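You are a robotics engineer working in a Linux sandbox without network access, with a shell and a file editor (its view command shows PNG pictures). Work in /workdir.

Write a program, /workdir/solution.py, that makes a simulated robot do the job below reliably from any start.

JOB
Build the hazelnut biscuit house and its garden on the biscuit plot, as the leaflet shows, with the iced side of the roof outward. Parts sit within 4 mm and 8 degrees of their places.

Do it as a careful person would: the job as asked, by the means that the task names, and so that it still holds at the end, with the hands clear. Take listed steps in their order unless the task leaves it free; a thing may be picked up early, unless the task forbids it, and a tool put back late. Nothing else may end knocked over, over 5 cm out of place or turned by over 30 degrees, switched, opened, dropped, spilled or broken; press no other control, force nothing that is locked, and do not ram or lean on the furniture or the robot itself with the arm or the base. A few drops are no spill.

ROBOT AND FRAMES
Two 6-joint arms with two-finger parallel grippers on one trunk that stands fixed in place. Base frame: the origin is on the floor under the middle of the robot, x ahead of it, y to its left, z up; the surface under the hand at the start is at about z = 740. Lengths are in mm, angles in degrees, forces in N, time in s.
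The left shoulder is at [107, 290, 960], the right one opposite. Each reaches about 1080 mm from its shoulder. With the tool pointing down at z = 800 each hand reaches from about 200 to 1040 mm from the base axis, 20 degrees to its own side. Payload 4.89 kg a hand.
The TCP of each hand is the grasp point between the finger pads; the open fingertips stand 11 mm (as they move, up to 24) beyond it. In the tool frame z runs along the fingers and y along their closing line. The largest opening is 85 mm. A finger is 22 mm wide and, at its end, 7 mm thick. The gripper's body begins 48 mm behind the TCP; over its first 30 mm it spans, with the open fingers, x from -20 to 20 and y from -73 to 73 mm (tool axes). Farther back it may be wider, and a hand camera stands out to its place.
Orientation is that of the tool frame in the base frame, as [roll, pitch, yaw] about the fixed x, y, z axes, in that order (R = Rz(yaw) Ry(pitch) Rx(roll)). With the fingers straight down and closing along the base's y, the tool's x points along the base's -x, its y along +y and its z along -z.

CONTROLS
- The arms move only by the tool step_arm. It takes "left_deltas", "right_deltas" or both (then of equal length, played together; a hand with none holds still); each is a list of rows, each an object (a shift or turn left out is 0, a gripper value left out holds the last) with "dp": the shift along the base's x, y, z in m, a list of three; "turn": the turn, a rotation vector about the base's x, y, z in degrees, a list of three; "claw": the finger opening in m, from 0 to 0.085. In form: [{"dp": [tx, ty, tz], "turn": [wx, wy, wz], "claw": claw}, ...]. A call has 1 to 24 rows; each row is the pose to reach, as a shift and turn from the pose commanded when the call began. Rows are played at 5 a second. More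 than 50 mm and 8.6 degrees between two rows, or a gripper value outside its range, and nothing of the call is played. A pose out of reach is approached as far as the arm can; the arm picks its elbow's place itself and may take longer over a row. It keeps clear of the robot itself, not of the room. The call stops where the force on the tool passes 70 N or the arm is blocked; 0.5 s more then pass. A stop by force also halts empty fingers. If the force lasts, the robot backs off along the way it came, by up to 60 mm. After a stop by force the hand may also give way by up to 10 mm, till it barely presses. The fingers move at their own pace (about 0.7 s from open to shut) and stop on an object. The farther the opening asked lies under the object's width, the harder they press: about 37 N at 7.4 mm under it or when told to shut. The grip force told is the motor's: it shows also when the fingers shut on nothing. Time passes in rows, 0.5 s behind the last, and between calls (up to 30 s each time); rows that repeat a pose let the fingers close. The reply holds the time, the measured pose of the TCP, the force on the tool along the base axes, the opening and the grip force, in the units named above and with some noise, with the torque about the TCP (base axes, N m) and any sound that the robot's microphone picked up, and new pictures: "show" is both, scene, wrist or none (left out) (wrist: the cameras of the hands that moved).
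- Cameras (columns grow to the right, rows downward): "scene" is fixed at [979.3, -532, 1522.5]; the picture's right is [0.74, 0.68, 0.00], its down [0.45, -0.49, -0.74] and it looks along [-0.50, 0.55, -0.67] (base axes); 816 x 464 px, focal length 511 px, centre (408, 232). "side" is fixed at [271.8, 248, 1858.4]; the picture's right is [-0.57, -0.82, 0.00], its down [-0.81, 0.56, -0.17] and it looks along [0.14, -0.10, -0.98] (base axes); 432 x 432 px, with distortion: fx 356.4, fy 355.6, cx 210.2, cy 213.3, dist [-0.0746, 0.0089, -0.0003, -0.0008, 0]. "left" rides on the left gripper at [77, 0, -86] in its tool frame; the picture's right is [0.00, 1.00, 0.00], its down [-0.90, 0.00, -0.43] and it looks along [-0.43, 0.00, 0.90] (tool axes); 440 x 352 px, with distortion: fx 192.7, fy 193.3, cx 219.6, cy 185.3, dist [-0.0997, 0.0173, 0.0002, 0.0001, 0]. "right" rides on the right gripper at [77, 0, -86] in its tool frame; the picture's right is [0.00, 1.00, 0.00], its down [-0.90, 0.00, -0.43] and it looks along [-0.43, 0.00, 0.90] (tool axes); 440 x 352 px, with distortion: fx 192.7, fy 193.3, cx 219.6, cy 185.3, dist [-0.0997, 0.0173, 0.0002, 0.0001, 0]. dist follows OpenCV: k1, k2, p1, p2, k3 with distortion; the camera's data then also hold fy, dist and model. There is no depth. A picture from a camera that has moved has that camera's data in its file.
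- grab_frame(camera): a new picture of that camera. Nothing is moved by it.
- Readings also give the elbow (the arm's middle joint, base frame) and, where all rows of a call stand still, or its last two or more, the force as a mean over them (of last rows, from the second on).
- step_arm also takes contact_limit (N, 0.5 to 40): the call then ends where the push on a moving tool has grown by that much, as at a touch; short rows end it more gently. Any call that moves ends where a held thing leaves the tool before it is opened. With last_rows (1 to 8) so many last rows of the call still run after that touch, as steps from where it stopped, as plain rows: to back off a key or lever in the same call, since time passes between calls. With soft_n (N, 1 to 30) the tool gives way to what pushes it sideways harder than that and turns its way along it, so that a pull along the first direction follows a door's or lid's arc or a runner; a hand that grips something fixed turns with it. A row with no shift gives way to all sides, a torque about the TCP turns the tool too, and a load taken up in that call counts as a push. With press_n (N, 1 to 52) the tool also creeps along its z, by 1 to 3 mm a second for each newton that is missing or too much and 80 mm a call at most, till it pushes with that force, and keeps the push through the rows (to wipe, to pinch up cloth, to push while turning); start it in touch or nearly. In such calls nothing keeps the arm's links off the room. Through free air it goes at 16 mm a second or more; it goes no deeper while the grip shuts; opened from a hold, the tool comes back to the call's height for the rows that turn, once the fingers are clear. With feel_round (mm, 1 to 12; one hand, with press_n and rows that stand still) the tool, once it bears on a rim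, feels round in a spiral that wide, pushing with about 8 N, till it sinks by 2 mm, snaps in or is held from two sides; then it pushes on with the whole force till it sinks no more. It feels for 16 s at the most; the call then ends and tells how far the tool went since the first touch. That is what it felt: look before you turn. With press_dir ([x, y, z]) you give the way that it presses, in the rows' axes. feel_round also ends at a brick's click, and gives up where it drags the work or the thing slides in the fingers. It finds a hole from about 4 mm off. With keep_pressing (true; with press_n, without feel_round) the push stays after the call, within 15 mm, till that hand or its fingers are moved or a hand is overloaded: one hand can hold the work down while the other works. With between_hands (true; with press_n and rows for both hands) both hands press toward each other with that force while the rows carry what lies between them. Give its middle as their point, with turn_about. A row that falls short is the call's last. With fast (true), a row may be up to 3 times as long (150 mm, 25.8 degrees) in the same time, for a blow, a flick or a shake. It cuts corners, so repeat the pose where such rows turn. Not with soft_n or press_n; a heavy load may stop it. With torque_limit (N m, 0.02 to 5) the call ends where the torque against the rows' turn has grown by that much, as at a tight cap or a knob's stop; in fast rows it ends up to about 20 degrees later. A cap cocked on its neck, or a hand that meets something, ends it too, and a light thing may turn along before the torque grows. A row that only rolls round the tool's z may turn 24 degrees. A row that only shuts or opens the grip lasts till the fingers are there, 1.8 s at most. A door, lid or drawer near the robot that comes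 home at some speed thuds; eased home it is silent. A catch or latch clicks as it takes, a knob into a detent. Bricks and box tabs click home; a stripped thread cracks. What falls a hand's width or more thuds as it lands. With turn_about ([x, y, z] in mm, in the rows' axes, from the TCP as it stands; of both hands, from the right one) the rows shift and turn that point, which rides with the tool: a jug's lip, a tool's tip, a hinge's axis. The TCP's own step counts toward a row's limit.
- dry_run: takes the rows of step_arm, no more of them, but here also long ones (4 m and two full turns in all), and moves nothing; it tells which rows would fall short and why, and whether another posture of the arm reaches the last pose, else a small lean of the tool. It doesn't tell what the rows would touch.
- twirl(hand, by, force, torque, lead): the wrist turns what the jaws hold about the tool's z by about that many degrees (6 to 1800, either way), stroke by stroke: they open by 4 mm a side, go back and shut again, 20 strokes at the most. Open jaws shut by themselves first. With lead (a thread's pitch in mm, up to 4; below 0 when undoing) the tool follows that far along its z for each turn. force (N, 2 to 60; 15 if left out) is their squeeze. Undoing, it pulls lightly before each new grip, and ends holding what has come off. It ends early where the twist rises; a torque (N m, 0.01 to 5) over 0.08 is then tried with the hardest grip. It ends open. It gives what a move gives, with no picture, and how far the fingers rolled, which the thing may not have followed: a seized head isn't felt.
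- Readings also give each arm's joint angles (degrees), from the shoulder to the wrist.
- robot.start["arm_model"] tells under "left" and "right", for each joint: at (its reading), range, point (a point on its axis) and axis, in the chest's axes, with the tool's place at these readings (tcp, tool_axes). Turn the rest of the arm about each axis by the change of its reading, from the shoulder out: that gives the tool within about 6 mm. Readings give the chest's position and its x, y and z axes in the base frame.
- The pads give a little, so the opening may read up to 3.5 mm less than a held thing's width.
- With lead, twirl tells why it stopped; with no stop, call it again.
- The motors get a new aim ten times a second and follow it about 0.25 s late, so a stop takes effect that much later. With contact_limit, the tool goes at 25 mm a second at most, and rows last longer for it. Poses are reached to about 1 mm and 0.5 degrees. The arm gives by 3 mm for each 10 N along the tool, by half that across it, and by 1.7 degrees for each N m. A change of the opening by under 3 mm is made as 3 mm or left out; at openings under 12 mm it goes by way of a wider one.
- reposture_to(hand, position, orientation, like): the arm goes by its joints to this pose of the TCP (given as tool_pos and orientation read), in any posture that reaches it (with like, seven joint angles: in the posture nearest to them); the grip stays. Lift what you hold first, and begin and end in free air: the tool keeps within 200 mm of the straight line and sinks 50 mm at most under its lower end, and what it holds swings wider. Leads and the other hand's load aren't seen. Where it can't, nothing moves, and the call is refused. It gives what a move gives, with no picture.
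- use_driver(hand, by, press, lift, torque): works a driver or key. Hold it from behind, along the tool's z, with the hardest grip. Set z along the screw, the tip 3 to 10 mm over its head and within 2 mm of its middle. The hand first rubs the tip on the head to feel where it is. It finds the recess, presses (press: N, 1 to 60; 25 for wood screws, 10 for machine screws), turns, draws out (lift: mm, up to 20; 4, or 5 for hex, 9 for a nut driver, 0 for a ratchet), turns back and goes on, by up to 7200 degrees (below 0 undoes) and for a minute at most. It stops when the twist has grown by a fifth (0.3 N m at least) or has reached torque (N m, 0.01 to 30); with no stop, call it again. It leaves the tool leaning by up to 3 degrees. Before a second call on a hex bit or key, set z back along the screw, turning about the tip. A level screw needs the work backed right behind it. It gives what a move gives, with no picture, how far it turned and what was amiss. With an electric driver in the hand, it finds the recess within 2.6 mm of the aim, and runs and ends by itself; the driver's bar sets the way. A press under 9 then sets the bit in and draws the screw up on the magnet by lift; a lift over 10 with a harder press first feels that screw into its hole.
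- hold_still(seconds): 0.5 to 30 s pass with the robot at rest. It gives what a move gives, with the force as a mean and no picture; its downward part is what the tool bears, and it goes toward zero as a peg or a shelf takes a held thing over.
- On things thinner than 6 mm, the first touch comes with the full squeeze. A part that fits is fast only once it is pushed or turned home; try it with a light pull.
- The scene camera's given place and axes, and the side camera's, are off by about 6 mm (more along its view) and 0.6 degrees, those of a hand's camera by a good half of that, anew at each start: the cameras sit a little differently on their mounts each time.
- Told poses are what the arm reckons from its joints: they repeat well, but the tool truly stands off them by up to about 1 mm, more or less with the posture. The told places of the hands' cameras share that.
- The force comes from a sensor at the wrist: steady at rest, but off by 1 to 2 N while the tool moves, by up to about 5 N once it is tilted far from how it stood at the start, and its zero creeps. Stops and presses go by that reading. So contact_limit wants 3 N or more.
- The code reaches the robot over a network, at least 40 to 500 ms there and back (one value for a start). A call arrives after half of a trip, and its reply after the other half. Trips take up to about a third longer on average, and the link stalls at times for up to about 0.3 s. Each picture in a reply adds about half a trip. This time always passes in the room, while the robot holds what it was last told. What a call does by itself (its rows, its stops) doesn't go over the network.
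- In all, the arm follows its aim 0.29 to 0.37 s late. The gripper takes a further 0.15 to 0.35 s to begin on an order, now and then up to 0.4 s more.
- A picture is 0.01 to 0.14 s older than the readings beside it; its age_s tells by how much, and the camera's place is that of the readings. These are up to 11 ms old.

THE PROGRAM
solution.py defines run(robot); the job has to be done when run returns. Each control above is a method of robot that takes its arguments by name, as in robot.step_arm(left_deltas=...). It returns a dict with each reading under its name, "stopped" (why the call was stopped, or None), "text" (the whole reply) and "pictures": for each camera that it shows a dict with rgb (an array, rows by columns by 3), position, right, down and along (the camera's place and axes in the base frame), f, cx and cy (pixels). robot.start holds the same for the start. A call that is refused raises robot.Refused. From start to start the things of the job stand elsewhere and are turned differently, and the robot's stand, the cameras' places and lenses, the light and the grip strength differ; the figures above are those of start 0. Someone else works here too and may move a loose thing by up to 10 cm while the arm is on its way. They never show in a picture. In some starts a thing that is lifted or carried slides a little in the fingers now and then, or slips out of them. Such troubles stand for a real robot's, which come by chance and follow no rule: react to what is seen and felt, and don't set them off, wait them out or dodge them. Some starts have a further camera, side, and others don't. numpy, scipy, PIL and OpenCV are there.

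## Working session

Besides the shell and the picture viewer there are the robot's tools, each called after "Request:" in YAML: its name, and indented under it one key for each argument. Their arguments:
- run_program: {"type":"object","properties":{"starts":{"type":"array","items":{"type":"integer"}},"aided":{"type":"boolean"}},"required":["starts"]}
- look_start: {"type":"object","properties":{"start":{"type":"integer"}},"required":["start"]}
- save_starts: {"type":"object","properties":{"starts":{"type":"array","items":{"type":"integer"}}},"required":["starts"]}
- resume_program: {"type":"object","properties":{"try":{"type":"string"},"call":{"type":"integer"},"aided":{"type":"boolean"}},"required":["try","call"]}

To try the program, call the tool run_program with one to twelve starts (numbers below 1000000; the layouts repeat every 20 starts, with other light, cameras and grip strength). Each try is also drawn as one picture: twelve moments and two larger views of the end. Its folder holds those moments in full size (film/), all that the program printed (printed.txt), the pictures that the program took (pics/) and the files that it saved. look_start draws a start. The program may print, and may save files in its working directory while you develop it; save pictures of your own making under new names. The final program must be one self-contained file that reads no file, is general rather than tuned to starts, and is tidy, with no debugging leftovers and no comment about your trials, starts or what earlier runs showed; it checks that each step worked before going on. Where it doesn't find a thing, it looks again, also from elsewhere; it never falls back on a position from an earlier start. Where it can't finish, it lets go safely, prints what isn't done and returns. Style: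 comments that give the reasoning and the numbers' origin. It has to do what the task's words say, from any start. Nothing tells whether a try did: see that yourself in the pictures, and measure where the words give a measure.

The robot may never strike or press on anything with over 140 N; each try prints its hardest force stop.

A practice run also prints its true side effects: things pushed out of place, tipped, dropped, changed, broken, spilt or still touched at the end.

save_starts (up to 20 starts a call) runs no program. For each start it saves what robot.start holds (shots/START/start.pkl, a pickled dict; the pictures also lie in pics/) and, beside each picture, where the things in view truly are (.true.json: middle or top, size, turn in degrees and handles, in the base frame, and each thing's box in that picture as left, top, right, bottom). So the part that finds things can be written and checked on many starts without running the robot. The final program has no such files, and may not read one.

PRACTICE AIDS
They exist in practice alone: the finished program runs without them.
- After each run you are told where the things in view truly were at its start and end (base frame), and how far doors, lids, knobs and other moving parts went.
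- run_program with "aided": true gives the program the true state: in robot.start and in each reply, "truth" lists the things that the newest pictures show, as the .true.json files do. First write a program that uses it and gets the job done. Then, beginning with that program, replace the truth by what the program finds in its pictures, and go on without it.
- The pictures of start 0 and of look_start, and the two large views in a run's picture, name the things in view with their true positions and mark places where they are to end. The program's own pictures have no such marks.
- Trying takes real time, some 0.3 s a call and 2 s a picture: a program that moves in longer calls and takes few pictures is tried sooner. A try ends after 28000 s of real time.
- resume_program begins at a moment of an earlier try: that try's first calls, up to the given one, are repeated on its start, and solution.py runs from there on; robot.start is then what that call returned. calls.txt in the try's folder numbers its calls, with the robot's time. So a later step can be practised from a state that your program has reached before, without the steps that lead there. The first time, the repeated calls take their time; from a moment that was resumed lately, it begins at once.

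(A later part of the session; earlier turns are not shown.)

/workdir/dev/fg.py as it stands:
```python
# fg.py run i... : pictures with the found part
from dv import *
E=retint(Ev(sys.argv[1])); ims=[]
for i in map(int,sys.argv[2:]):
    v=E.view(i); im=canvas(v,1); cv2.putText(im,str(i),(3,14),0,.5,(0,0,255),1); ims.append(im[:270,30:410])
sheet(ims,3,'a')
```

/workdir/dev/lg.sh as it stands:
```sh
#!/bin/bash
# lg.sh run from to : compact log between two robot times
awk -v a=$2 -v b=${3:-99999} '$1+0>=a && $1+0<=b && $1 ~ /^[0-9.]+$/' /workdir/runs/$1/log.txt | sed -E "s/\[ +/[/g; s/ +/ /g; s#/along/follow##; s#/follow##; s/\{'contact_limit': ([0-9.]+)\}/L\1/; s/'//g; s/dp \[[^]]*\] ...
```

```bash
cd /workdir/dev; W=150 ./lg.sh 030_start3 1306 1750 | grep -vE "picture|along/follow|w (1[0-9]|2[0-9]|8[0-9])\.. 0\.[012] $" | sed -E 's/\[-?[0-9.]+ -?[0-9.]+ -?[0-9.]+\] F/F/' | head -60
```

```text
 1306.6 ===== left roof panel
 1314.5 icing 0.11333333333333334
 1320.6 #517 r fingers/follow 2 -> [524.6 -386.5 838.3] F [0.3 -0.7 -0.2] w 6.8 6.4 
 1329.8 NOTE SIMULATED DROP [work, build, bring, along] 4 14
 1333.8 !!!!! TROUBLE the roof slipped out of the fingers
 1333.8 NOTE Left roof panel: the roof slipped out of the fingers.
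 1385.1 icing -0.08974089175325528
 1385.1 ===== left roof panel
 1403.4 NOTE relay (left, np.float64(83.2), array([-0.5, 0. , 0.9]), array([425., 86., 829.]))
 1415.1 #551 l feel/follow 7 L4 -> [394.6 37.4 772.6] F [1. 0.6 1.7] w 85.3 0.4 
 1417.6 #552 l fingers/follow 2 -> [394.5 37.3 772.9] F [0.3 -0.2 1.9] w 83.0 2.1 
 1419.5 #553 l fingers/follow 2 -> [394.5 37.4 772.9] F [-0.1 -0.1 2.3] w 83.0 1.9 
 1420.9 #554 l fingers/follow 2 -> [394.5 37.4 772.9] F [0.1 -0.6 1.7] w 83.0 1.7 
 1422.4 #555 l fingers/follow 2 -> [394.5 37.4 772.9] F [0.5 -0.2 2. ] w 83.0 2.1 
 1423.9 #556 l fingers/follow 2 -> [394.5 37.4 772.9] F [0. -0.4 2.5] w 83.0 1.7 
 1425.4 #557 l fingers/follow 2 -> [394.5 37.4 772.9] F [0.3 -0.1 2.2] w 83.0 2.4 
 1426.8 #558 l fingers/follow 2 -> [394.5 37.4 772.9] F [0.2 -0.4 2.2] w 83.0 1.8 
 1428.3 #559 l fingers/follow 2 -> [394.5 37.4 772.9] F [0.1 -0.2 2. ] w 83.0 1.4 
 1429.7 #560 l fingers/follow 2 -> [394.5 37.4 772.9] F [-0.2 -0.1 2.3] w 83.0 1.2 
 1432.7 #562 l fingers/follow 2 -> [394.2 37.2 773. ] F [0.4 0.2 2.1] w 82.3 3.8 
 1459.3 #573 r fingers/follow 2 -> [383.7 76.7 840.1] F [-2.1 -1.6 -2.1] w 6.1 32.9 
 1475.9 #580 r feel/follow 19 L3 -> [529.2 -60.8 876.1] F [-2. -0.5 -1.9] w 4.8 31.8 
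 1481.5 #581 r fingers/follow 2 -> [529. -60.8 876. ] F [-2.1 -0.6 -1.4] w 9.9 0.1 
 1490.5 NOTE The left roof panel is not seen at its place.
 1530.1 icing -0.15
 1530.1 ===== right roof panel
 1548.7 icing 0.0
 1554.1 #613 r fingers/follow 2 -> [474.5 -393.1 852.1] F [-0.4 -0.6 -1.2] w 6.8 2.7 
 1557.8 #615 r fingers/follow 2 -> [474.4 -393.1 852.1] F [-0.3 -0.6 -0.7] w 6.8 3.8 
 1561.8 NOTE SIMULATED DROP [work, build, bring, along] 14 17
 1567.9 !!!!! TROUBLE the roof slipped out of the fingers
 1567.9 NOTE Right roof panel: the roof slipped out of the fingers.
 1616.3 icing 0.09034924672275485
 1616.3 ===== right roof panel
 1635.7 NOTE relay (right, np.float64(17.6), array([-0.5, 0. , 0.9]), array([441., -258., 823.]))
 1649.8 #650 r fingers/follow 2 -> [575.1 -202.3 787.9] F [-1.7 -1. -0.8] w 17.7 2.2 
 1653.3 #652 r fingers/follow 2 -> [575.1 -202.3 787.9] F [-1.5 -1.3 -0.8] w 17.3 3.0 
 1657.0 #654 r fingers/follow 2 -> [575.1 -202.3 787.9] F [-1.7 -1. -0.4] w 17.3 4.3 
 1686.1 #666 l fingers/follow 2 -> [502.6 -208.8 850.1] F [-0.4 0.1 -0.6] w 6.8 5.7 
 1700.3 #673 l feel/follow 14 L3 -> [529.3 -81.8 899.8] F [-0.1 -1.3 -1.3] w 7.1 5.9 TOUCH 14
 1710.5 #678 l feel/follow 10 L3 -> [530.9 -82.3 899.9] F [0.2 -1.4 0. ] w 7.1 5.5 TOUCH 10
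 1715.9 #681 l feel/follow 11 L3 -> [529.5 -81.9 899.9] F [0.1 -1. -0.5] w 7.1 5.5 TOUCH 10
 1721.3 #684 l feel/follow 10 L3 -> [529.7 -81.8 898.3] F [0.2 -1.7 -0.9] w 7.1 5.7 TOUCH 10
 1727.0 #687 l feel/follow 10 L3 -> [531.5 -82.7 899.7] F [-0.5 -1. -1.1] w 7.1 5.1 TOUCH 10
 1732.3 #690 l feel/follow 11 L3 -> [529.1 -79.1 896.7] F [-0.2 -1.8 -0.6] w 6.8 5.6 
 1736.3 #691 l fingers/follow 2 -> [529.1 -79.1 896.6] F [-0.2 -1.5 -0.3] w 11.6 0.3 
 1749.6 icing 0.08870639012108858
 1749.6 icing 0.11728574896819616
 1749.6 ===== ridge roll
```

Request:
resume_program:
  try: "030_start3"
  call: 191

```text
start 3: the program ran to its end; ended at 478 s after 0 calls; force stops 0; side effects: house gable0 broken; house gable0 is still touched; picture: runs/034_start3/film.png
truly, at the start (base frame, mm): biscuit plot middle [515.0, -68.0, 750.0], turned -97.0 degrees; biscuit wall middle [370.0, -409.0, 785.0], turned -82.0 degrees; window gable middle [623.0, -375.0, 808.0], turned -82.0 degrees; roof panel middle [521.0, -389.0, 796.0], turned 74.0 degrees; fir tree foot middle [575.0, 285.0, 775.0], turned -90.0 degrees; fir tree crown middle [626.0, 285.0, 786.0], turned -90.0 degrees; gate post middle [422.0, 315.0, 776.0], turned -90.0 degrees; biscuit wall middle [420.0, -402.0, 785.0], turned -82.0 degrees; doorway gable middle [572.0, -382.0, 808.0], turned -82.0 degrees; roof panel middle [471.0, -395.0, 796.0], turned 74.0 degrees; fir tree foot middle [575.0, 185.0, 775.0], turned -90.0 degrees; fir tree crown middle [626.0, 185.0, 786.0], turned -90.0 degrees; gate post middle [371.0, 315.0, 776.0], turned -90.0 degrees; biscuit fence middle [524.0, 285.0, 768.0], turned -90.0 degrees; biscuit fence middle [524.0, 185.0, 768.0], turned -90.0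 degrees; biscuit fence middle [473.0, 285.0, 768.0], turned -90.0 degrees
truly, at the end (base frame, mm): biscuit plot middle [515.0, -68.0, 750.0], turned -97.0 degrees; biscuit wall middle [537.0, -22.0, 788.0], turned -8.0 degrees; window gable middle [635.0, -374.0, 859.0], turned -83.0 degrees; roof panel middle [524.0, -387.0, 796.0], turned 62.0 degrees; fir tree foot middle [575.0, 285.0, 775.0], turned -90.0 degrees; fir tree crown middle [626.0, 285.0, 786.0], turned -90.0 degrees; gate post middle [422.0, 315.0, 776.0], turned -90.0 degrees; biscuit wall middle [524.0, -116.0, 788.0], turned -7.0 degrees; doorway gable middle [486.0, -62.0, 820.0], turned -98.0 degrees; roof panel middle [474.0, -393.0, 796.0], turned 62.0 degrees; fir tree foot middle [575.0, 185.0, 775.0], turned -90.0 degrees; fir tree crown middle [626.0, 185.0, 786.0], turned -90.0 degrees; gate post middle [371.0, 315.0, 776.0], turned -90.0 degrees; biscuit fence middle [524.0, 285.0, 768.0], turned -90.0 degrees; biscuit fence middle [524.0, 185.0, 768.0], turned -90.0 degrees; biscuit fence middle [473.0, 285.0, 768.0], turned -90.0 degrees
```

```bash
cd /workdir/dev; W=170 ./lg.sh 030_start3 383 436 | grep -vE "picture"; python3 fg.py 030_start3 53 54 55
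```

```text
 383.4 ===== doorway gable
 383.4 #162 r along/follow 23 -> [625.4 -298.1 941. ] [147.2 0.3 -82.8] F [-0.6 1. 0.1] w 21.8 0.0 
 410.0 #164 r along/follow 8 -> [699.6 -289.5 907.7] [147.6 0.1 -82.8] F [-0.2 1. 0.7] w 21.8 0.1 
 413.3 #166 r along/follow 9 -> [648. -332.2 886.1] [147. -0.1 -82.8] F [-0.4 0.8 0.8] w 21.8 0.1 
 416.9 #167 r feel/follow 9 L4 -> [635.9 -334.1 866.4] [147.2 0.4 -83.3] F [0.1 0.6 0.6] w 21.8 0.1 
 419.7 #168 r fingers/follow 2 -> [636.2 -334. 868. ] [147.3 0.4 -83.2] F [0.9 1.1 3.8] w 6.8 2.0 
 423.1 #169 r fingers/follow 2 -> [634.7 -333.9 867.2] [147.2 0.4 -83.2] F [-3. 0.8 3.5] w 21.1 1.7 
 424.9 #170 r fingers/follow 2 -> [635.5 -333.8 867.8] [147.1 0.4 -83.2] F [-0.7 1.2 4.9] w 6.8 1.6 
 426.9 #171 r fingers/follow 2 -> [635.7 -333.8 868. ] [147.2 0.4 -83.2] F [-0.4 0.6 0.4] w 20.7 0.1 
 429.2 #172 r fingers/follow 2 -> [635.5 -333.8 869.6] [147.1 0.4 -83.2] F [-1.7 0.8 3.3] w 6.5 3.1 
 431.1 #173 r along/follow 4 -> [616.1 -326.2 887.4] [147.2 0.4 -83.2] F [0. 0.7 -0.2] w 6.5 2.6 
 433.2 #174 r along/follow 17 -> [486.1 -62.3 974.8] [179.7 0.2 -97.6] F [0.3 -0.5 -0.6] w 6.5 3.6 
```

View /workdir/v/a.png

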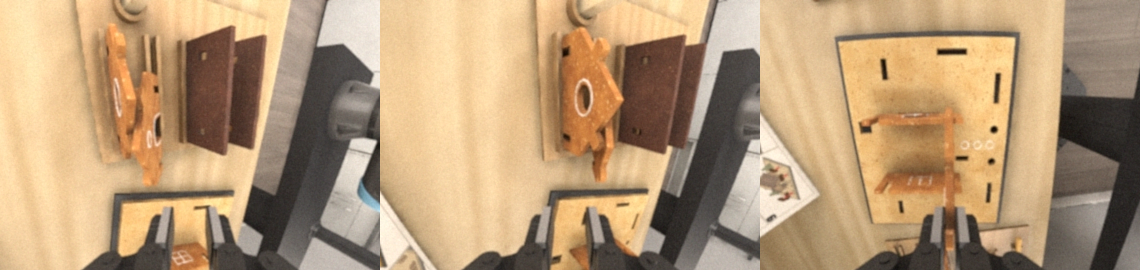

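```bash
cd /workdir/dev; cat parts/75_look.py parts/65_search.py parts/60_scene.py
```

```text
# ----------------------------------------------------------------------------- looking

class Eyes(Arms):
    def views(self, hand, poses, claw=None):
        """Pictures from those of the poses that the hand can take, each raised if need be."""
        self.park(self.other(hand))
        obstacles, views = self.scene.obstacles(), []
        for pose in poses:
            for raised in (moved(pose, (0, 0, lift)) for lift in (0, 15, 30, 50, 80)):
                if self.usable(hand, raised, claw or hand.opening, obstacles, 12):
                    way = self.way(hand, raised, claw)
                    if way is not None:
                        hand.along(way, 200, claw)
                        views.append(hand.view())
                        break
        return views

    def look_about(self, target, distance, lean, bearing=0):
        """Pictures of a place from above and from four sides, by the hand that has more of them in reach."""
        obstacles, poses = self.scene.obstacles(), {hand: [] for hand in self.hands}
        for hand, spin in itertools.product(self.hands, [(0, 0)] + arc(0, 0, lean, bearing + np.arange(0, 360, 90))):
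            options = (viewpoint(target, distance + more, heading, share * np.array(spin))
                       for share, more in ((1, 0), (1, 60), (0.6, 30)) for heading in (0, -50, 50, -100, 100))
            poses[hand] += itertools.islice(
                (pose for pose in options if self.usable(hand, pose, 85, obstacles, 19) and hand.strain(pose) < 4), 1)
        hand = max(self.hands, key=lambda hand: len(poses[hand]) + hand.sign * target[1] / 1000)
        return self.views(hand, poses[hand], 85)

    def close_views(self, hand, tool, claw):
        """Pictures from either side of a tool pose, and from further spots till there are two."""
        side = 1 if carry(inverse(tool), hand.pose[:3, 3])[1] > 0 else -1
        views = []
        for x, y, z in ((-35, 45, -60), (-35, -45, -60), (-35, 0, -70), (-35, 90, -80), (-35, -90, -80), (0, 0, -120)):
            if len(views) < 2:
                views += self.views(hand, [tool @ shift(x, side * y, z)], claw)
        return views

    def survey(self):
        """Finds the plot and the racks, first in the start's pictures, then in others from high up."""
        scene = self.scene
        views = [hand.view(self.robot.start["pictures"][hand.side]) for hand in self.hands]
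        for ahead, bearing in ((520, 0), (680, 35), (None, -35)):
            scene.plot, _ = locate(views, [Body("plot", BISCUIT, np.eye(4))], plot_pattern(), PLOT_TOP)
            scene.racks = [locate(views, parts, parts_pattern(parts), RACK_FLOOR)[0] for parts in scene.packed]
            try:
                for index in (1, 0):
                    self.calibrate(self.hands[index])
                    self.survey_rack(index, bearing)
                return
            except Trouble as trouble:
                if ahead is None:
                    raise
                print(f"Looking again: {trouble}.")
            views = [view for hand in self.hands for view in self.views(
                hand, stance_poses([(ahead, hand.sign * y, TABLE + 350, 0, 0, 0) for y in (70, 330)]), 85)]

    def calibrate(self, hand):
        """Finds how the camera sits on a hand, from views of the plot at several headings and leans."""
        scene = self.scene
        poses = [viewpoint(scene.plot[:3, 3], *pose) for pose in (
            (270, -90, (0, 0)), (260, -45, (-20, 0)), (260, 0, (0, -20)), (210, 0, (0, 0)),
            (260, 45, (20, 0)), (270, 90, (0, 0)))]
        views = self.views(hand, poses)
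        plot = scene.ground()[:1]
        fit = Fit(views, plot, scene.bodies(plot), scene.plot)
        fit.refine((9, 9, 0, 0, 0, 5), (8, 5, 3, 2, 1.5), mount=(4, 4, 4, 0.6, 0.6, 0.6))
        if len(views) < 3 or fit.support < 0.7:
            raise Trouble("the plot is not clearly seen")
        hand.mount = hand.mount @ nudge(fit.step[6:])
        scene.plot = levelled(fit.pose, PLOT_TOP)
        hand.tint = hand.tint + colour_cast(views, scene.bodies())

    def fit_rack(self, views, index):
        scene = self.scene
        stock = scene.stock(index)
        fit = Fit(views, stock, scene.bodies(stock), scene.racks[index])
        return fit.search(span(12, 2), span(12, 2), [0], [0], [0], span(3, 1)).refine((3, 3, 1.5, 0, 0, 1))

    def survey_rack(self, index, bearing):
        """Measures a rack with the hand on its side, and sees which way the roof panels face."""
        scene = self.scene
        rack = scene.racks[index]
        across = (turn(z=bearing) @ rack)[:2, 1]
        views = self.views(self.hands[index], [viewpoint(carry(rack, (0, 0, 40)), 250, 0, lean * across)
                                               for lean in (-26, 26)])
        fit = self.fit_rack(views, index) if views else None
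        if fit is None or fit.support < 0.35:
            raise Trouble("a rack is not clearly seen")
        scene.racks[index] = levelled(fit.change() @ rack, RACK_FLOOR)
        for entry, roof in zip(scene.packed[index], scene.stock(index)):
            if roof.kind == "roof" and icing(views, roof, scene.bodies([roof])) < 0:
                entry.pose = entry.pose @ turn(z=180)

    def rack_has_moved(self, index):
        """Seeks a rack round its place, since someone may have shifted it."""
        scene, old = self.scene, self.scene.racks[index]
        views = self.look_about(old[:3, 3], 300, 25)
        pattern = parts_pattern(scene.packed[index])
        if not views or not pattern:
            return False
        before = self.fit_rack(views, index)
        scene.racks[index], _ = locate(views, scene.packed[index], pattern, RACK_FLOOR, old)
        after = self.fit_rack(views, index)
        if after.support > max(before.support + 0.15, 0.5):
            scene.racks[index] = levelled(after.change() @ scene.racks[index], RACK_FLOOR)
        else:
            scene.racks[index] = levelled(before.change() @ old, RACK_FLOOR) if before.support > 0.5 else old
        return np.linalg.norm((scene.racks[index] - old)[:3, 3]) > 3

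    def sight_plot(self, views, screens=()):
        """Takes the plot's pose as these views have it, since the arms' reckonings differ by a millimetre or two."""
        scene = self.scene
        plot = scene.ground()[:1]
        fit = Fit(views, plot, scene.bodies(plot) + list(screens), scene.plot)
        fit.refine((3, 3, 1, 0.15, 0.15, 1), (5, 3, 2, 1.5))
        if fit.seen > 40 and fit.support >= 0.5:
            scene.plot = levelled(fit.pose, PLOT_TOP)
        return fit.seen <= 40 or fit.support >= 0.5

    def seek_plot(self):
        scene = self.scene
        for distance, bearing in ((300, 0), (370, 45)):
            old, views = scene.plot, self.look_about(scene.plot[:3, 3], distance, 22, bearing)
            if self.sight_plot(views):
                return
            scene.plot, _ = locate(views, [Body("plot", BISCUIT, np.eye(4))], plot_pattern(), PLOT_TOP, old)
            if self.sight_plot(views):
                return
            scene.plot = old
        raise Trouble("the plot is not found")

    def fit_spare(self, views, body):
        """The fit of a spare part near the pose that it is believed to have."""
        others = self.scene.bodies([body])
        if body in self.scene.loose:                # at most it has been nudged along the table
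            fit = Fit(views, [body], others, frame(body.centre))
            return fit.search(span(6, 1), span(6, 1), [0], [0], [0], span(6, 3)).refine((3, 3, 0.7, 0.5, 0.5, 3))
        if body.kind == "roll":
            fit = Fit(views, [body], others)
            return fit.search(span(4, 1), span(4, 1), span(6, 2), [0], [0], [0]).refine((1.5, 1.5, 3, 1, 1, 0))
        fit = Fit(views, [body], others, body.pose @ shift(z=np.min(body.shape.points[:, 2])))
        if body.kind in RODS:
            return fit.search(span(5, 1), span(5, 1), [0], [0], [0], [0]).refine((2, 2, 1, 1, 1, 1))
        # A panel stands upright between its rails or leans on one of them.
        fit.search(span(6, 1), span(4, 1), [0], [-16, -13, -10, 0, 10, 13, 16], [0], [0])
        return fit.refine((3, 2, 1, 3 if fit.step[3] else 0.5, 0.5, 0.7))

    def fit_held(self, views, hand):
        """The fit of a part in a hand; it may have slid along the pads and swung about the line between them."""
        load, *gripper = hand.bodies()
        others, fits = self.scene.bodies() + gripper, []
        pinch = hand.pose @ shift(z=fingertip(hand.opening) - min(hand.depth / 2, 12))
        for swing in span(45, 15):
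            fit = Fit(views, [load.at(pinch @ turn(y=swing) @ inverse(pinch) @ load.pose)], others, pinch)
            fit.search(span(14, 2), span(1.5, 1.5), span(14, 2), [0], span(7.5, 2.5), [0])
            fits.append(fit.refine((3, 1.5, 3, 2, 4, 2), (4, 3, 2, 1.5)))
        return max(fits, key=worth)

    def review(self, views, newest=None):
        """Counts those built parts as lost that the views do not show at their places."""
        scene = self.scene
        for step, body in zip(list(scene.built), scene.house()):
            fit = Fit(views, [body], scene.bodies([body]))
            if step is newest:                      # it may have stuck on its way in
                out = step.way_out @ step.place[:3, :3] * (step.entry + 1.5)
                fit.search(*(np.linspace(0, far, int(abs(far) / 1.5) + 1) for far in out), [0], [0], [0])
            fit.refine((2, 2, 2, 2, 2, 0 if body.kind in ("post", "roll") else 2))
            if step is newest:
                amiss = fit.seen < 15 or fit.support < 0.45 or not sits(body.at(fit.pose), body.pose)
            else:
                amiss = fit.seen > 15 + body.shape.radius and fit.support < 0.25    # a glimpse edge on tells nothing
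            if amiss or (body.kind == "roof" and icing(views, body, scene.bodies([body])) < -0.05):
                print(f"The {step.name} is not seen at its place.")
                del scene.built[step]
                scene.lost.append(body)

    def find(self, body, rounds):
        """Searches for a lost part round its last place, and at later rounds further off."""
        scene = self.scene
        places = [body.centre[:2]] + [body.centre[:2] + offset for offset in ring(0, 0, 230, 6)] * (rounds > 0)
        for place in places:
            views = self.look_about((*place, PLOT_TOP), 270, 30, 45 * rounds)
            if len(views) < 3:
                continue
            self.sight_plot(views)
            hints = [body] + scene.haunts(body.kind)
            fit = search(views, body.kind, scene.among(scene.bodies()), place, 170, hints)
            if credence(fit) < 0.3:
                continue
            seen = body.at(fit.pose)
            scene.lost.append(seen)                 # so that the hand keeps clear of it while it looks closer
            try:
                views += self.look_about(seen.centre, 180, 35, 45 * rounds + 45)
            finally:
                scene.lost.remove(seen)
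            fit = search(views, body.kind, scene.among(scene.bodies()), seen.centre, 100, hints + [seen])
            if credence(fit) > 0.5 and fit.seen > 60:
                return self.accept(views, body, body.at(fit.pose))
        raise Trouble(f"the {body.kind} is not found")

    def accept(self, views, lost, seen):
        """Takes a part that has been found into the scene: as built if it sits at a place of its kind."""
        scene = self.scene
        if seen.kind == "roof" and icing(views, seen, scene.bodies()) < 0:
            seen = seen.at(seen.pose @ turn(z=180))
        scene.lost.remove(lost)
        for step in STEPS:
            if step.kind == seen.kind and step not in scene.built and sits(seen, scene.plot @ step.place):
                scene.built[step] = step.place
                return
        scene.loose.append(settled(seen, scene.among(scene.bodies())))

    def lookout(self, hand):
        """The other hand's way to a pose from which it sees the held part well, or None."""
        watcher, load = self.other(hand), hand.held
        obstacles, screens = self.scene.obstacles(), self.scene.bodies() + hand.bodies()[1:]
        points = carry(load.pose, thinned(load.shape.points, 60))
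        options = []
        for distance, lean, bearing in itertools.product((210, 270, 330), (30, 44, 58), ring(0, 0, 1, 18)):
            lean = lean * np.array(bearing)
            eye = carry(viewpoint(load.centre, distance, 0, lean), CAMERA[:3, 3])
            sight = points - eye
            seen = np.mean(first_hits(screens, eye, unit(sight))[0] > np.linalg.norm(sight, axis=1) - 1)
            facing = abs(unit(load.centre - eye) @ load.pose[:3, 1])
            options.append((seen * facing * (250 / distance) ** 0.5, distance, lean))
        for _, distance, lean in sorted(options, key=lambda option: -option[0]):
            for heading in (0, -45, 45, -90, 90):
                pose = viewpoint(load.centre, distance, heading, lean)
                if self.usable(watcher, pose, 85, obstacles, 19) and self.elbow_room(watcher, pose) > 60:
                    way = self.way(watcher, pose, room=45)
                    if way is not None:
                        return way
        return None

    def watch(self, hand):
        """Measures with the other hand's camera how a panel has slid and turned between the pads."""
        scene, watcher = self.scene, self.other(hand)
        if watcher.parked:
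            way = self.lookout(hand)
            if way is None:
                return False
            watcher.along(way, 250)
        view, plot = watcher.view(), scene.ground()[:1]
        # The two arms disagree by a millimetre or so; the plot is the mark that they share.
        fit = Fit([view], plot, scene.bodies(plot) + hand.bodies())
        fit.refine((0,) * 6, mount=(1.5, 1.5, 1.5, 0.2, 0.2, 0.2))
        view.mount = view.mount @ nudge(fit.step[6:])
        load, *gripper = hand.bodies()
        fit = Fit([view], [load], scene.bodies() + gripper, hand.pose @ shift(z=SHUT_TIP - 12))
        fit.search(span(8, 2), [0], np.arange(-12, hand.depth, 1.5), [0], span(24, 3), [0])
        fit.refine((2, 0.3, 3, 0.3, 3, 0.3))
        if fit.support < 0.6 or fit.seen < 20:
            return False
        hand.load.pose = inverse(hand.pose) @ fit.pose
        return True


# ----------------------------------------------------------------------------- searching for a fallen part

class Votes:
    """What the views say, for each cell of the space about a place, on whether a part is there.

    A view votes for a cell that it sees in the part's colour, and more strongly against one
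    that it sees in another.  It abstains where a known thing hides the cell or has that colour.
    The chimney has the wood's colour, so for it the votes go to edges that nothing known explains.
    """

    def __init__(self, views, kind, obstacles, place, reach):
        self.kind, self.cell, known = kind, reach / 50, pieces(obstacles.bodies)
< truncated lines 271-274 >
...  total, voters = np.zeros((2, len(self.cells)), np.float32)
        for view in views:
            depth, index = view.trace(known)
            pixels = view.project(self.cells)
            nearer = (np.linalg.norm(self.cells - view.pose[:3, 3], axis=1)
                      < lookup(np.minimum(depth, 1e4).astype(np.float32), pixels / 2) + 1)
            total += nearer * lookup(np.float32(self.ballot(view, known, index) * view.clear), pixels)
            voters += nearer * lookup(view.clear, pixels)
        self.votes = total / np.maximum(voters, 2.5)
        self.votes[self.cells[:, 2] < TABLE - 1] = -2
        # The leaflet's print mimics the parts, and where it may stand a part can only lie flat.
        self.votes[(obstacles.leaflet_gap(self.cells) < 0) & (self.cells[:, 2] > TABLE + 20)] = -2
        for body in known:
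            near = np.flatnonzero((abs(self.cells - body.centre) < body.shape.radius).all(1) & (self.votes > -1))
            self.votes[near[body.distance(self.cells[near]) < -1.5]] = -2

    def ballot(self, view, known, index):
        """One view's vote for each of its pixels; `index` tells which known thing each should show."""
        def spread(mask):
            return cv2.resize(cv2.dilate(np.float32(mask), np.ones((3, 3))), view.clear.shape[::-1])

        colours = np.array([body.shape.colour for body in known] + [None], object)[index]
        if self.kind == "chimney":
            rims = np.hypot(*np.gradient(index)) > 0
            return (view.edginess() * cv2.dilate(view.likeness("pale"), np.ones((5, 5)))
                    * (1 - spread(rims | ~np.isin(colours, ["biscuit", None]))))
        votes = [np.clip(4 * view.likeness(piece.shape.colour) - 2, -2, 1 - spread(colours == piece.shape.colour))
                 for piece in pieces([part(self.kind, np.eye(4))])]
        return np.max(votes, 0)

    def at(self, points):
        index = np.clip(np.round((points - self.cells[0]) / self.cell).astype(int), 0, self.size - 1)
        return self.votes[(index[..., 0] * self.size[1] + index[..., 1]) * self.size[2] + index[..., 2]]

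    def guesses(self, count=6):
        """Poses that put the part in the cells voted for, and its surroundings not, the best first.

        A crowd of random poses, most of them flat or upright, is thinned out while each is jiggled ever less.
        """
        shape, random = SHAPES[self.kind], np.random.default_rng(0)
        flat = grid(span(78, 2), [0], span(134, 2))
        distance = shape.distance(flat)
        middle = flat[distance < 0].mean(0)
        inside = thinned(flat[distance < -1], 90) - middle
        outside = thinned(flat[(distance > 3) & (distance < 8)], 70) - middle
        if self.kind == "chimney":
            inside = thinned(shape.points, 110) - middle
            outside = inside[:50] * (1.9, 1.9, 1.1)

        def scores(places, spins):
            axes = np.swapaxes(spins.as_matrix(), 1, 2)
            return (self.at(inside @ axes + places[:, None]).mean(1)
                    - np.maximum(self.at(outside @ axes + places[:, None]), 0).mean(1))

        seeds = np.argsort(-self.votes)[:max(np.sum(self.votes > 0.4), 500)]
        total = 40000
        angles = random.uniform(0, 360, (total, 3))
        resting = np.c_[random.choice([-90, 0, 90], 28000), np.zeros(28000)]
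        angles[:len(resting), :2] = resting + random.normal(0, 8, resting.shape)
        spins = Rotation.from_euler("xyz", angles, degrees=True)
        places = self.cells[random.choice(seeds, total)] - spins.apply(random.choice(inside, total))
        score = scores(places, spins)
        for crowd, size in zip(np.geomspace(4000, 300, 70).astype(int), np.geomspace(8, 0.8, 70)):
            keep = np.argsort(-score)[:crowd]
            places, spins, score = places[keep], spins[keep], score[keep]
            steps = random.normal(0, size, (crowd, 6)) * (random.random((crowd, 6)) < 0.5)
            new_places = places + steps[:, :3]
            new_spins = spins * Rotation.from_rotvec(steps[:, 3:] / (0.7 * shape.radius))
            new_score = scores(new_places, new_spins)
            better = new_score > score
            places = np.where(better[:, None], new_places, places)
            spins = Rotation.from_quat(np.where(better[:, None], new_spins.as_quat(), spins.as_quat()))
            score = np.maximum(score, new_score)
        guesses = []
        for k in np.argsort(-score):
            body = part(self.kind, frame(places[k], spins[k].as_matrix()) @ shift(*-middle))
            if all(other.distance(carry(body.pose, shape.points)).max() > 6 for other in guesses):
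                guesses.append(body)
            if len(guesses) == count:
                break
        return guesses


def match(views, body, known):
    """Fits a part that may lie anyhow."""
    round_about_z = body.kind in ("post", "roll")
    return Fit(views, [body], known).refine((4, 4, 4, 6, 6, 0 if round_about_z else 6), (4, 3, 2, 1.5))


def credence(fit):
    """A fit's support, cut down unless the inside has the part's colour and the part rests on something."""
    bodies, fill = [body.at(fit.change() @ body.pose) for body in fit.first], []
    for body, view in itertools.product(bodies, fit.views):
        points = carry(body.pose, thinned(body.shape.core, 100))
        sight, pixels = points - view.pose[:3, 3], view.project(points)
        seen = first_hits(fit.others, view.pose[:3, 3], unit(sight))[0] > np.linalg.norm(sight, axis=1)
        fill.extend(lookup(view.likeness(body.shape.colour), pixels)[seen & (lookup(view.clear, pixels) > 0.9)])
    points = np.vstack([carry(body.pose, body.shape.core) for body in bodies])
    gaps = np.min([points[:, 2] - TABLE] + [other.distance(points) for other in fit.others], 0)
    if not fill or gaps.min() > 12 or np.mean(gaps < -1) > 0.3:
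        return 0.0
    return fit.support * min(1.0, np.mean(fill) / 0.4)


def worth(fit):
    """The length of outline that has an edge, less half of that which has none."""
    return max(fit.seen, 60) * (1.5 * credence(fit) - 0.5)


def turned_about_centre(body, spin):
    return body.at(shift(*body.centre) @ turn(*spin) @ shift(*-body.centre) @ body.pose)


def search(views, kind, obstacles, place, reach, hints=()):
    """The best fit of a part within reach of a place."""
    if kind == "chimney":                           # it is found by its edges, and the leaflet's rim would do as well
        for view in views:
            view.clear *= 1 - view.paper()
    known, guesses = obstacles.bodies, Votes(views, kind, obstacles, place, reach).guesses()
    guesses += [hint for hint in hints if np.linalg.norm(hint.centre[:2] - place[:2]) < reach]
    best = max((match(views, body, known) for body in guesses), key=worth)
    found = part(kind, best.pose)
    flips = [turned_about_centre(found, angle * found.pose[:3, axis]) for axis, angle in ((0, 0), (0, 180), (1, 180))]
    best = max((match(views, body, known) for body in flips), key=worth)
    # An outline tells little of a slight tilt, and most fallen parts lie flat on the table, a rack or the plot.
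    flat, flats = laid_flat(part(kind, best.pose)), []
    for level in (TABLE, RACK_FLOOR, RAIL_TOP, PLOT_TOP):
        body = flat.at(moved(flat.pose, UP * (level - carry(flat.pose, flat.shape.points)[:, 2].min())))
        fit = Fit(views, [body], known, frame(body.centre))
        flats.append(fit.search(span(9, 1.5), span(9, 1.5), [0], [0], [0], span(4, 2)).refine((3, 3, 1, 0, 0, 4)))
    flat = max(flats, key=worth)
    if worth(flat) > 0.95 * worth(best):
        best = flat
    if kind in ("roll", "chimney"):                 # only their small ends tell where they lie lengthwise
        along = Fit(views, [part(kind, best.pose)], known).search([0], [0], span(66, 1.5), [0], [0], [0])
        best = max(best, along.refine((2, 2, 3, 1, 1, 0)), key=worth)
    return best


def laid_flat(body):
    """The part turned the shortest way onto a face, or a rod onto its side."""
    up = body.pose[2, :3]
    if body.kind in ("post", "roll"):
        face = unit(up * (1, 1, 0))
    else:
        face = np.sign(up) * np.eye(3)[0 if body.kind == "chimney" and abs(up[0]) > abs(up[1]) else 1]
    axis = np.cross(body.pose[:3, :3] @ face, UP)
    return turned_about_centre(body, unit(axis) * np.degrees(np.arctan2(np.linalg.norm(axis), face @ up)))


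def settled(body, obstacles):
    """A fallen part let down onto what lies under it: the boards' heights are known better than seen."""
    if body.kind in ("post", "roll"):               # of its many poses, the one with y upmost
        up = body.pose[2, :3]
        body = body.at(body.pose @ turn(z=np.degrees(np.arctan2(-up[0], up[1]))))
    points = carry(body.pose, np.vstack([body.shape.points, body.shape.core]))
    need = obstacles.heights(0)[obstacles.cells(points)] - points[:, 2]
    arms, need = (points - body.centre)[abs(need) < 6], need[abs(need) < 6]
    if not len(need) or np.linalg.norm(between(body.pose, laid_flat(body).pose)[1]) > 22:      # it leans
        return body
    tilts = grid(span(4, 0.25), span(4, 0.25))
    rise = (need - np.radians(tilts) @ np.array([arms[:, 1], -arms[:, 0]])).max(1)
    best = np.argmin(rise + 0.1 * np.linalg.norm(tilts, axis=1))
    if abs(rise[best]) > 3.5:
        return body
    return body.at(shift(z=rise[best]) @ turned_about_centre(body, (*tilts[best], 0)).pose)


# ----------------------------------------------------------------------------- the table as it is believed to be

TABLE = 740.0
RACK_FLOOR = TABLE + 8
RAIL_TOP = RACK_FLOOR + 8
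PLOT_TOP = TABLE + 20                       # board and biscuit are 10 mm each


class Scene:
    """The plot with what is built on it, the racks, and the parts still to be used."""

    def __init__(self):
        self.plot = None
        self.built = {}                     # step: the part's pose in the plot's frame
        self.racks = [None] * len(RACKS)
        self.packed = [[part(kind, pose) for kind, pose in parts] for parts, _ in RACKS]   # in the racks' frames
        self.loose = []                     # parts that are in no rack and in no place
        self.lost = []                      # parts to be searched for, as they were last believed to be

    @property
    def step(self):
        """The leaflet's first step that is not done, or None."""
        return next((step for step in STEPS if step not in self.built), None)

    def ground(self):
        return [Body("plot", BISCUIT, self.plot), Body("board", BOARD, self.plot)]

    def house(self):
        return [part(step.kind, self.plot @ pose) for step, pose in self.built.items()]

    def stock(self, index):
        return [body.at(self.racks[index] @ body.pose) for body in self.packed[index]]

    def wood(self, index):
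        return [Body("rack", shape, self.racks[index]) for shape in RACKS[index][1]]

    def spares(self):
        found = [index for index, pose in enumerate(self.racks) if pose is not None]
        return [body for index in found for body in self.stock(index)] + self.loose

    def bodies(self, without=()):
        found = [index for index, pose in enumerate(self.racks) if pose is not None]
        bodies = self.spares() + [body for index in found for body in self.wood(index)]
        if self.plot is not None:
            bodies += self.ground() + self.house()
        return [a for a in bodies if not any(a.shape is b.shape and np.allclose(a.pose, b.pose) for b in without)]

    def obstacles(self, without=()):
        return self.among(self.bodies(without) + self.lost)     # a lost part may still stand where it was

    def among(self, bodies):
        return Obstacles(bodies, TABLE, self.boards())

    def rack_of(self, body):
        """The index of the rack that holds a spare part and its entry there, or (None, None)."""
        for index, pose in enumerate(self.racks):
            for entry in self.packed[index] if pose is not None else []:
                if entry.kind == body.kind and np.allclose(pose @ entry.pose, body.pose):
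                    return index, entry
        return None, None

    def take(self, body):
        index, entry = self.rack_of(body)
        if entry is not None:
            self.packed[index].remove(entry)
        elif body in self.loose:
            self.loose.remove(body)

    def mislay(self, body):
        self.take(body)
        self.lost.append(body)

    def slots(self, kind):
        """The parts of a kind as they were packed."""
        return [part(kind, rack @ pose) for rack, (parts, _) in zip(self.racks, RACKS)
                for name, pose in parts if name == kind]

    def haunts(self, kind):
        """Where a part that slips easily ends: in or on a place of its kind, or back in its rack."""
        return self.slots(kind) + [part(kind, self.plot @ shift(*step.way_out * out) @ step.place) for step in STEPS
                                   if step.kind == kind and step not in self.built for out in {0, step.entry}]

    def boards(self):
        """The corners of the plot and the racks."""
        boards = self.ground()[1:] + [self.wood(index)[0] for index in range(len(RACKS))]
        return np.vstack([carry(b.pose, np.c_[b.shape.loops[0], np.zeros(4)]) for b in boards])


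def colour_cast(views, bodies):
    """How far a camera's red and blue are off, by the racks' wood, which on average is (0.045, -0.015)."""
    wood = np.array([body.kind == "rack" for body in bodies] + [False])
    hues = np.concatenate([np.stack(view.hues()[:2], -1)[::2, ::2][
        wood[list(view.trace(bodies))[1]] & (view.clear[::2, ::2] > 0)] for view in views])
    return np.median(hues, 0) - (0.045, -0.015) if len(hues) > 500 else np.zeros(2)


def icing(views, roof, others):
    """Above 0 if a roof panel's +y face is the iced one, below 0 if not, 0 if neither face is seen.

    The wavy lines cover a fifth to a third of the iced face; the other has only a few specks.
    """
    evidence = 0.0
    for side in (1, -1):
        flat = grid(span(60, 1.5), span(42, 1.5))
        flat = flat[SHAPES["roof"].outline_distance(flat) < -4]
        points = carry(roof.pose, np.c_[flat[:, 0], np.full(len(flat), 3.6 * side), flat[:, 1]])
        light = []
        for view in views:
            sight = points - view.pose[:3, 3]
            depth, pixels = np.linalg.norm(sight, axis=1), view.project(points)
            seen = (unit(sight) @ roof.pose[:3, 1] * side < -0.25) & (lookup(view.clear, pixels) > 0.9)
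            for lift in (0, 5):             # with a margin, lest a neighbour's edge count as icing
                rays = unit(sight - (0, 0, lift))
                seen &= first_hits(others, view.pose[:3, 3], rays)[0] > depth
            light.append(lookup(view.hues()[2], pixels[seen]))
        light = np.concatenate(light)
        if len(light) > 500:
            evidence += side * np.clip(np.mean(light > np.percentile(light, 25) + 0.5) - 0.1, -0.1, 0.15)
    return evidence
```

```bash
cd /workdir/dev; cat fv.py fc.py; python3 fg.py 030_start1 65 66 68 70 72 79
```

```text
# fv.py case... : redo finds and draw them
from fs import *
ims=[]
for a in sys.argv[1:]:
    r,i=a.split(':'); i=int(i); E=retint(Ev(r.replace('s','_start'))); vs,b,known,txt=redo(E,i); print(a,txt,b.centre.round())
    ims+=crops([vs[k] for k in (0,-4,-2,-1)],b,known)
sheet(ims,4,'a')
# fc.py case... : two crops of each found part
from dv import *
ims=[]
for a in sys.argv[1:]:
    E,b,body,step=case(a); i=int(a.split(':')[1])
    for j in (i-4,i-1):
        v=E.view(j); im=crops([v],body,b.scene.bodies(),half=260,wires=False)[0]; cv2.putText(im,'%s %d'%(a[3:],j),(3,14),0,.5,(0,0,255),1); ims.append(im)
sheet(ims,4,'a')
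```

View /workdir/v/a.png

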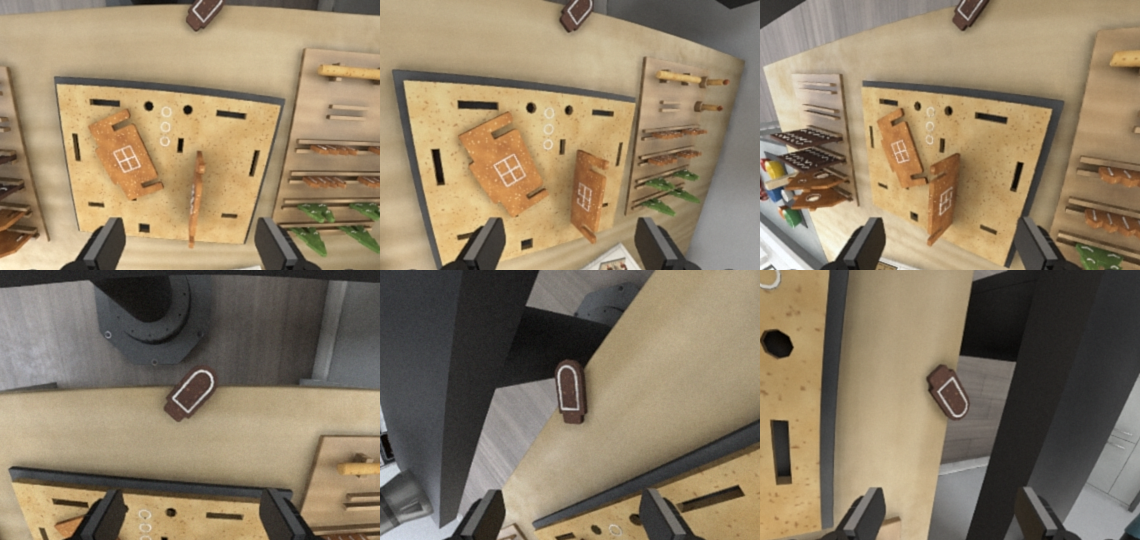

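```bash
cd /workdir/runs; for d in 02[6-9]_* 030_*; do grep -B1 -E "TROUBLE (the arm fell short|out of reach)" $d/log.txt | grep -E "#[0-9]+ [lr] " | sed -E "s/\[ +/[/g; s/ +/ /g; s#/along/follow##; s/ F \[.*\] w/ w/" | sed "s/^/$d/" ; done | cut -c1-170 | head -40; cd ../dev; W=170 ./lg.sh 030_start3 2900 3000 | grep -v "picture" | head -30
```

```text
028_start118 322.6 #176 l travel 16 dp [-40.7 470.1 131.5] -> [387.9 -7.7 977.6] [-152.6 48.6 -125.3] w 85.2 0.0 
028_start118 325.5 #178 r straight 9 dp [-0.22 31.88 71.75] -> [471.5 46.2 907.8] [134.9 -1.4 -1. ] w 16.8 0.1 
028_start118 327.9 #180 r straight 9 dp [-0.22 31.88 71.75] -> [471.5 46.2 907.8] [134.9 -1.4 -1. ] w 21.6 0.0 
028_start118 330.1 #182 r straight 9 dp [-0.22 31.88 71.75] -> [471.5 46.2 907.8] [134.9 -1.4 -1. ] w 26.8 0.1 
028_start118 332.6 #184 r straight 9 dp [-0.22 31.88 71.75] -> [471.5 46.2 907.8] [134.9 -1.4 -1. ] w 31.6 0.1 
028_start118 335.0 #186 r straight 9 dp [-0.22 31.88 71.75] -> [471.5 46.2 907.8] [134.9 -1.4 -1. ] w 36.8 0.0 
028_start118 337.4 #188 r straight 9 dp [-0.22 31.88 71.75] -> [471.5 46.2 907.8] [134.9 -1.4 -1. ] w 41.6 0.0 
028_start118 339.9 #190 r straight 9 dp [-0.22 31.88 71.75] -> [471.5 46.2 907.8] [134.9 -1.4 -1. ] w 46.8 0.1 
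028_start118 342.1 #192 r straight 9 dp [-0.22 31.88 71.75] -> [471.5 46.2 907.8] [134.9 -1.4 -1. ] w 51.6 0.0 
028_start118 344.6 #194 r straight 9 dp [-0.22 31.88 71.75] -> [471.5 46.2 907.8] [134.9 -1.4 -1. ] w 56.8 0.1 
028_start118 347.0 #196 r straight 9 dp [-0.22 31.88 71.75] -> [471.5 46.2 907.8] [134.9 -1.4 -1. ] w 61.6 0.0 
028_start118 349.4 #198 r straight 9 dp [-0.22 31.88 71.75] -> [471.5 46.2 907.8] [134.9 -1.4 -1. ] w 66.8 0.2 
028_start118 351.9 #200 r straight 9 dp [-0.22 31.88 71.75] -> [471.5 46.2 907.8] [134.9 -1.4 -1. ] w 71.6 0.2 
028_start118 354.1 #202 r straight 9 dp [-0.22 31.88 71.75] -> [471.5 46.2 907.8] [134.9 -1.4 -1. ] w 76.8 0.0 
028_start118 356.6 #204 r straight 9 dp [-0.22 31.88 71.75] -> [471.5 46.2 907.8] [134.9 -1.4 -1. ] w 81.6 0.1 
028_start118 357.5 #205 r straight 9 dp [-0.22 31.88 71.75] -> [471.5 46.2 907.8] [134.9 -1.4 -1. ] w 81.6 0.1 
028_start118 358.4 #206 r straight 9 dp [-0.22 31.88 71.75] -> [471.5 46.2 907.8] [134.9 -1.4 -1. ] w 81.6 0.1 
028_start118 359.4 #207 r straight 9 dp [-0.22 31.88 71.75] -> [471.5 46.2 907.8] [134.9 -1.4 -1. ] w 81.6 0.1 
028_start118 360.3 #208 r straight 9 dp [-0.22 31.88 71.75] -> [471.5 46.2 907.8] [134.9 -1.4 -1. ] w 81.6 0.0 
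028_start118 361.2 #209 r straight 9 dp [-0.22 31.88 71.75] -> [471.5 46.2 907.8] [134.9 -1.4 -1. ] w 81.6 0.1 
028_start118 362.1 #210 r straight 9 dp [-0.22 31.88 71.75] -> [471.5 46.2 907.8] [134.9 -1.4 -1. ] w 81.6 0.1 
028_start118 363.1 #211 r straight 9 dp [-0.22 31.88 71.75] -> [471.5 46.2 907.8] [134.9 -1.4 -1. ] w 81.6 0.0 
028_start118 364.0 #212 r straight 9 dp [-0.22 31.88 71.75] -> [471.5 46.2 907.8] [134.9 -1.4 -1. ] w 81.6 0.0 
028_start118 364.9 #213 r straight 9 dp [-0.22 31.88 71.75] -> [471.5 46.2 907.8] [134.9 -1.4 -1. ] w 81.6 0.1 
028_start118 365.8 #214 r straight 9 dp [-0.22 31.88 71.75] -> [471.5 46.2 907.8] [134.9 -1.4 -1. ] w 81.6 0.1 
028_start118 366.8 #215 r straight 9 dp [-0.22 31.88 71.75] -> [471.5 46.2 907.8] [134.9 -1.4 -1. ] w 81.6 0.0 
028_start118 367.7 #216 r straight 9 dp [-0.22 31.88 71.75] -> [471.5 46.2 907.8] [134.9 -1.4 -1. ] w 81.6 0.0 
028_start118 368.6 #217 r straight 9 dp [-0.22 31.88 71.75] -> [471.5 46.2 907.8] [134.9 -1.4 -1. ] w 81.6 0.0 
028_start118 369.5 #218 r straight 9 dp [-0.22 31.88 71.75] -> [471.5 46.2 907.8] [134.9 -1.4 -1. ] w 81.6 0.1 
028_start118 370.5 #219 r straight 9 dp [-0.22 31.88 71.75] -> [471.5 46.2 907.8] [134.9 -1.4 -1. ] w 81.6 0.1 
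028_start118 371.4 #220 r straight 9 dp [-0.22 31.88 71.75] -> [471.5 46.2 907.8] [134.9 -1.4 -1. ] w 81.6 0.1 
028_start118 372.3 #221 r straight 9 dp [-0.22 31.88 71.75] -> [471.5 46.2 907.8] [134.9 -1.4 -1. ] w 81.6 0.0 
028_start118 373.2 #222 r straight 9 dp [-0.22 31.88 71.75] -> [471.5 46.2 907.8] [134.9 -1.4 -1. ] w 81.6 0.1 
028_start118 374.2 #223 r straight 9 dp [-0.22 31.88 71.75] -> [471.5 46.2 907.8] [134.9 -1.4 -1. ] w 81.6 0.0 
028_start118 375.1 #224 r straight 9 dp [-0.22 31.88 71.75] -> [471.5 46.2 907.8] [134.9 -1.4 -1. ] w 81.6 0.0 
028_start118 376.0 #225 r straight 9 dp [-0.22 31.88 71.75] -> [471.5 46.2 907.8] [134.9 -1.4 -1. ] w 81.6 0.1 
028_start118 377.0 #226 r straight 9 dp [-0.22 31.88 71.75] -> [471.5 46.2 907.8] [134.9 -1.4 -1. ] w 81.6 0.1 
028_start118 377.9 #227 r straight 9 dp [-0.22 31.88 71.75] -> [471.5 46.2 907.8] [134.9 -1.4 -1. ] w 81.6 0.1 
028_start118 378.8 #228 r straight 9 dp [-0.22 31.88 71.75] -> [471.5 46.2 907.8] [134.9 -1.4 -1. ] w 81.6 0.0 
028_start118 379.8 #229 r straight 9 dp [-0.22 31.88 71.75] -> [471.5 46.2 907.8] [134.9 -1.4 -1. ] w 81.6 0.1 
 2900.6 #1121 l fingers/follow 2 -> [523.8 106.2 772.8] [-177.2 6.6 -73.1] F [-0.7 1. 1.7] w 54.7 1.8 
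 2902.5 #1122 l fingers/follow 2 -> [523.8 106.2 772.8] [-177.2 6.6 -73.1] F [-0.3 0.8 1.7] w 61.5 0.1 
 2904.1 #1123 l fingers/follow 2 -> [523.8 106.2 772.8] [-177.2 6.6 -73.1] F [-0.4 0.7 1.5] w 54.7 3.1 
 2906.0 #1124 l along/follow 4 -> [543.9 115. 793.9] [-177.2 6.6 -73.1] F [-0.2 0.2 1.1] w 54.7 2.8 
 2908.2 #1125 l along/follow 24 -> [411.3 -170.1 834.4] [-171. 31.4 144.1] F [-1.6 0.2 0.3] w 54.7 3.5 
 2914.2 #1126 l along/follow 9 -> [453.2 -270.3 797.4] [153.6 38.1 86. ] F [-1.6 0.1 -1.4] w 54.7 3.0 
 2917.1 #1128 r along/follow 24 -> [439.5 -327.1 891.2] [-137.2 -4.3 40. ] F [-2.1 0.5 -0.3] w 20.7 0.0 
 2923.5 #1129 r along/follow 3 -> [443. -322.8 875.3] [-135.1 0. 34.8] F [-2.5 0.4 -0.5] w 20.7 0.0 
 2925.1 #1132 r along/follow 5 -> [480.3 -375. 811.2] [-134.8 0. 35.3] F [-2.8 0.3 -0.5] w 20.7 0.0 
 2928.4 #1134 r along/follow 6 -> [480.5 -311.2 827.5] [-136.7 1.4 33.9] F [-2.5 0.2 -0.7] w 20.7 0.1 
 2932.6 #1135 r feel/follow 10 L4 -> [467.2 -291.8 801.8] [-137. 1.1 34.5] F [-2.3 0.2 -0.7] w 20.7 0.0 
 2935.6 #1136 r fingers/follow 2 -> [467.2 -291.9 801.8] [-137. 1.1 34.4] F [-2.5 0.1 -0.7] w 6.8 4.2 
 2937.5 #1137 l fingers/follow 2 -> [453.3 -270.2 797.5] [153.6 38.1 86.1] F [-1.7 -0.3 -1.3] w 61.5 0.0 
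 2939.2 #1138 l along/follow 8 -> [414.9 -214.2 864.8] [153.6 38.1 86.1] F [-0.8 -1. -0.9] w 61.5 0.0 
 2941.9 #1140 l along/follow 20 -> [349.6 429.9 1100.7] [180. 0. 179.6] F [-0.7 0.2 0.7] w 85.3 0.1 
 2947.6 #1141 r along/follow 16 -> [558.7 -206.4 827.5] [-179.6 -59.9 82.5] F [-3.2 -0.7 -1.2] w 6.8 3.6 
 2952.2 #1143 r feel/follow 18 L3 -> [558.3 -204.4 804.2] [-179.5 -59.9 82.5] F [-2.8 -0.7 -1.6] w 6.8 3.6 TOUCH 9
 2955.6 #1145 l along/follow 16 -> [477.8 -177.7 898.8] [146.3 50.2 119.1] F [-1.7 0.1 -0.4] w 85.3 0.1 
 2960.9 #1147 r along/follow 3 -> [558.4 -204.3 816.3] [-179.6 -59.9 82.5] F [-3.7 -0.2 -2.4] w 6.8 3.7 
 2963.3 #1148 r feel/follow 16 L3 -> [558.2 -205.3 800.3] [179.7 -69.3 82.8] F [-4. -0.5 -2.1] w 6.8 4.3 TOUCH 6
 2965.5 #1150 r along/follow 3 -> [558. -205.3 812.6] [179.5 -69.8 83.1] F [-3.8 -0.2 -1.9] w 6.8 3.5 
 2967.8 #1151 r feel/follow 16 L3 -> [557.9 -206.9 794.7] [179.3 -78.7 82.9] F [-5.7 -0.7 0.6] w 6.8 3.5 TOUCH 7
 2970.2 !!!!! TROUBLE out of reach
 2970.2 NOTE Right fir foot: out of reach.
 2970.2 #1154 l along/follow 9 -> [441.7 -164.5 962.9] [146.3 50.3 119.1] F [-1. -0.5 -0.8] w 85.3 0.0 
 2974.3 #1156 l along/follow 18 -> [350. 429.9 1099.5] [-179.8 0.2 179.9] F [-0.1 0.1 0.6] w 85.3 0.1 
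 2979.5 !!!!! TROUBLE out of reach
 2979.5 NOTE Setting the foot down where the hand is: out of reach.
 2979.5 #1157 r feel/follow 10 L3 -> [558.1 -208.3 796.2] [179.9 -79.5 82.3] F [-4.7 0. -1.2] w 6.8 4.0 TOUCH 2
 2980.8 #1158 r fingers/follow 2 -> [558.2 -207.9 796.6] [179.6 -79.8 83. ] F [-5.2 -0.3 -0.1] w 13.6 0.0 
```

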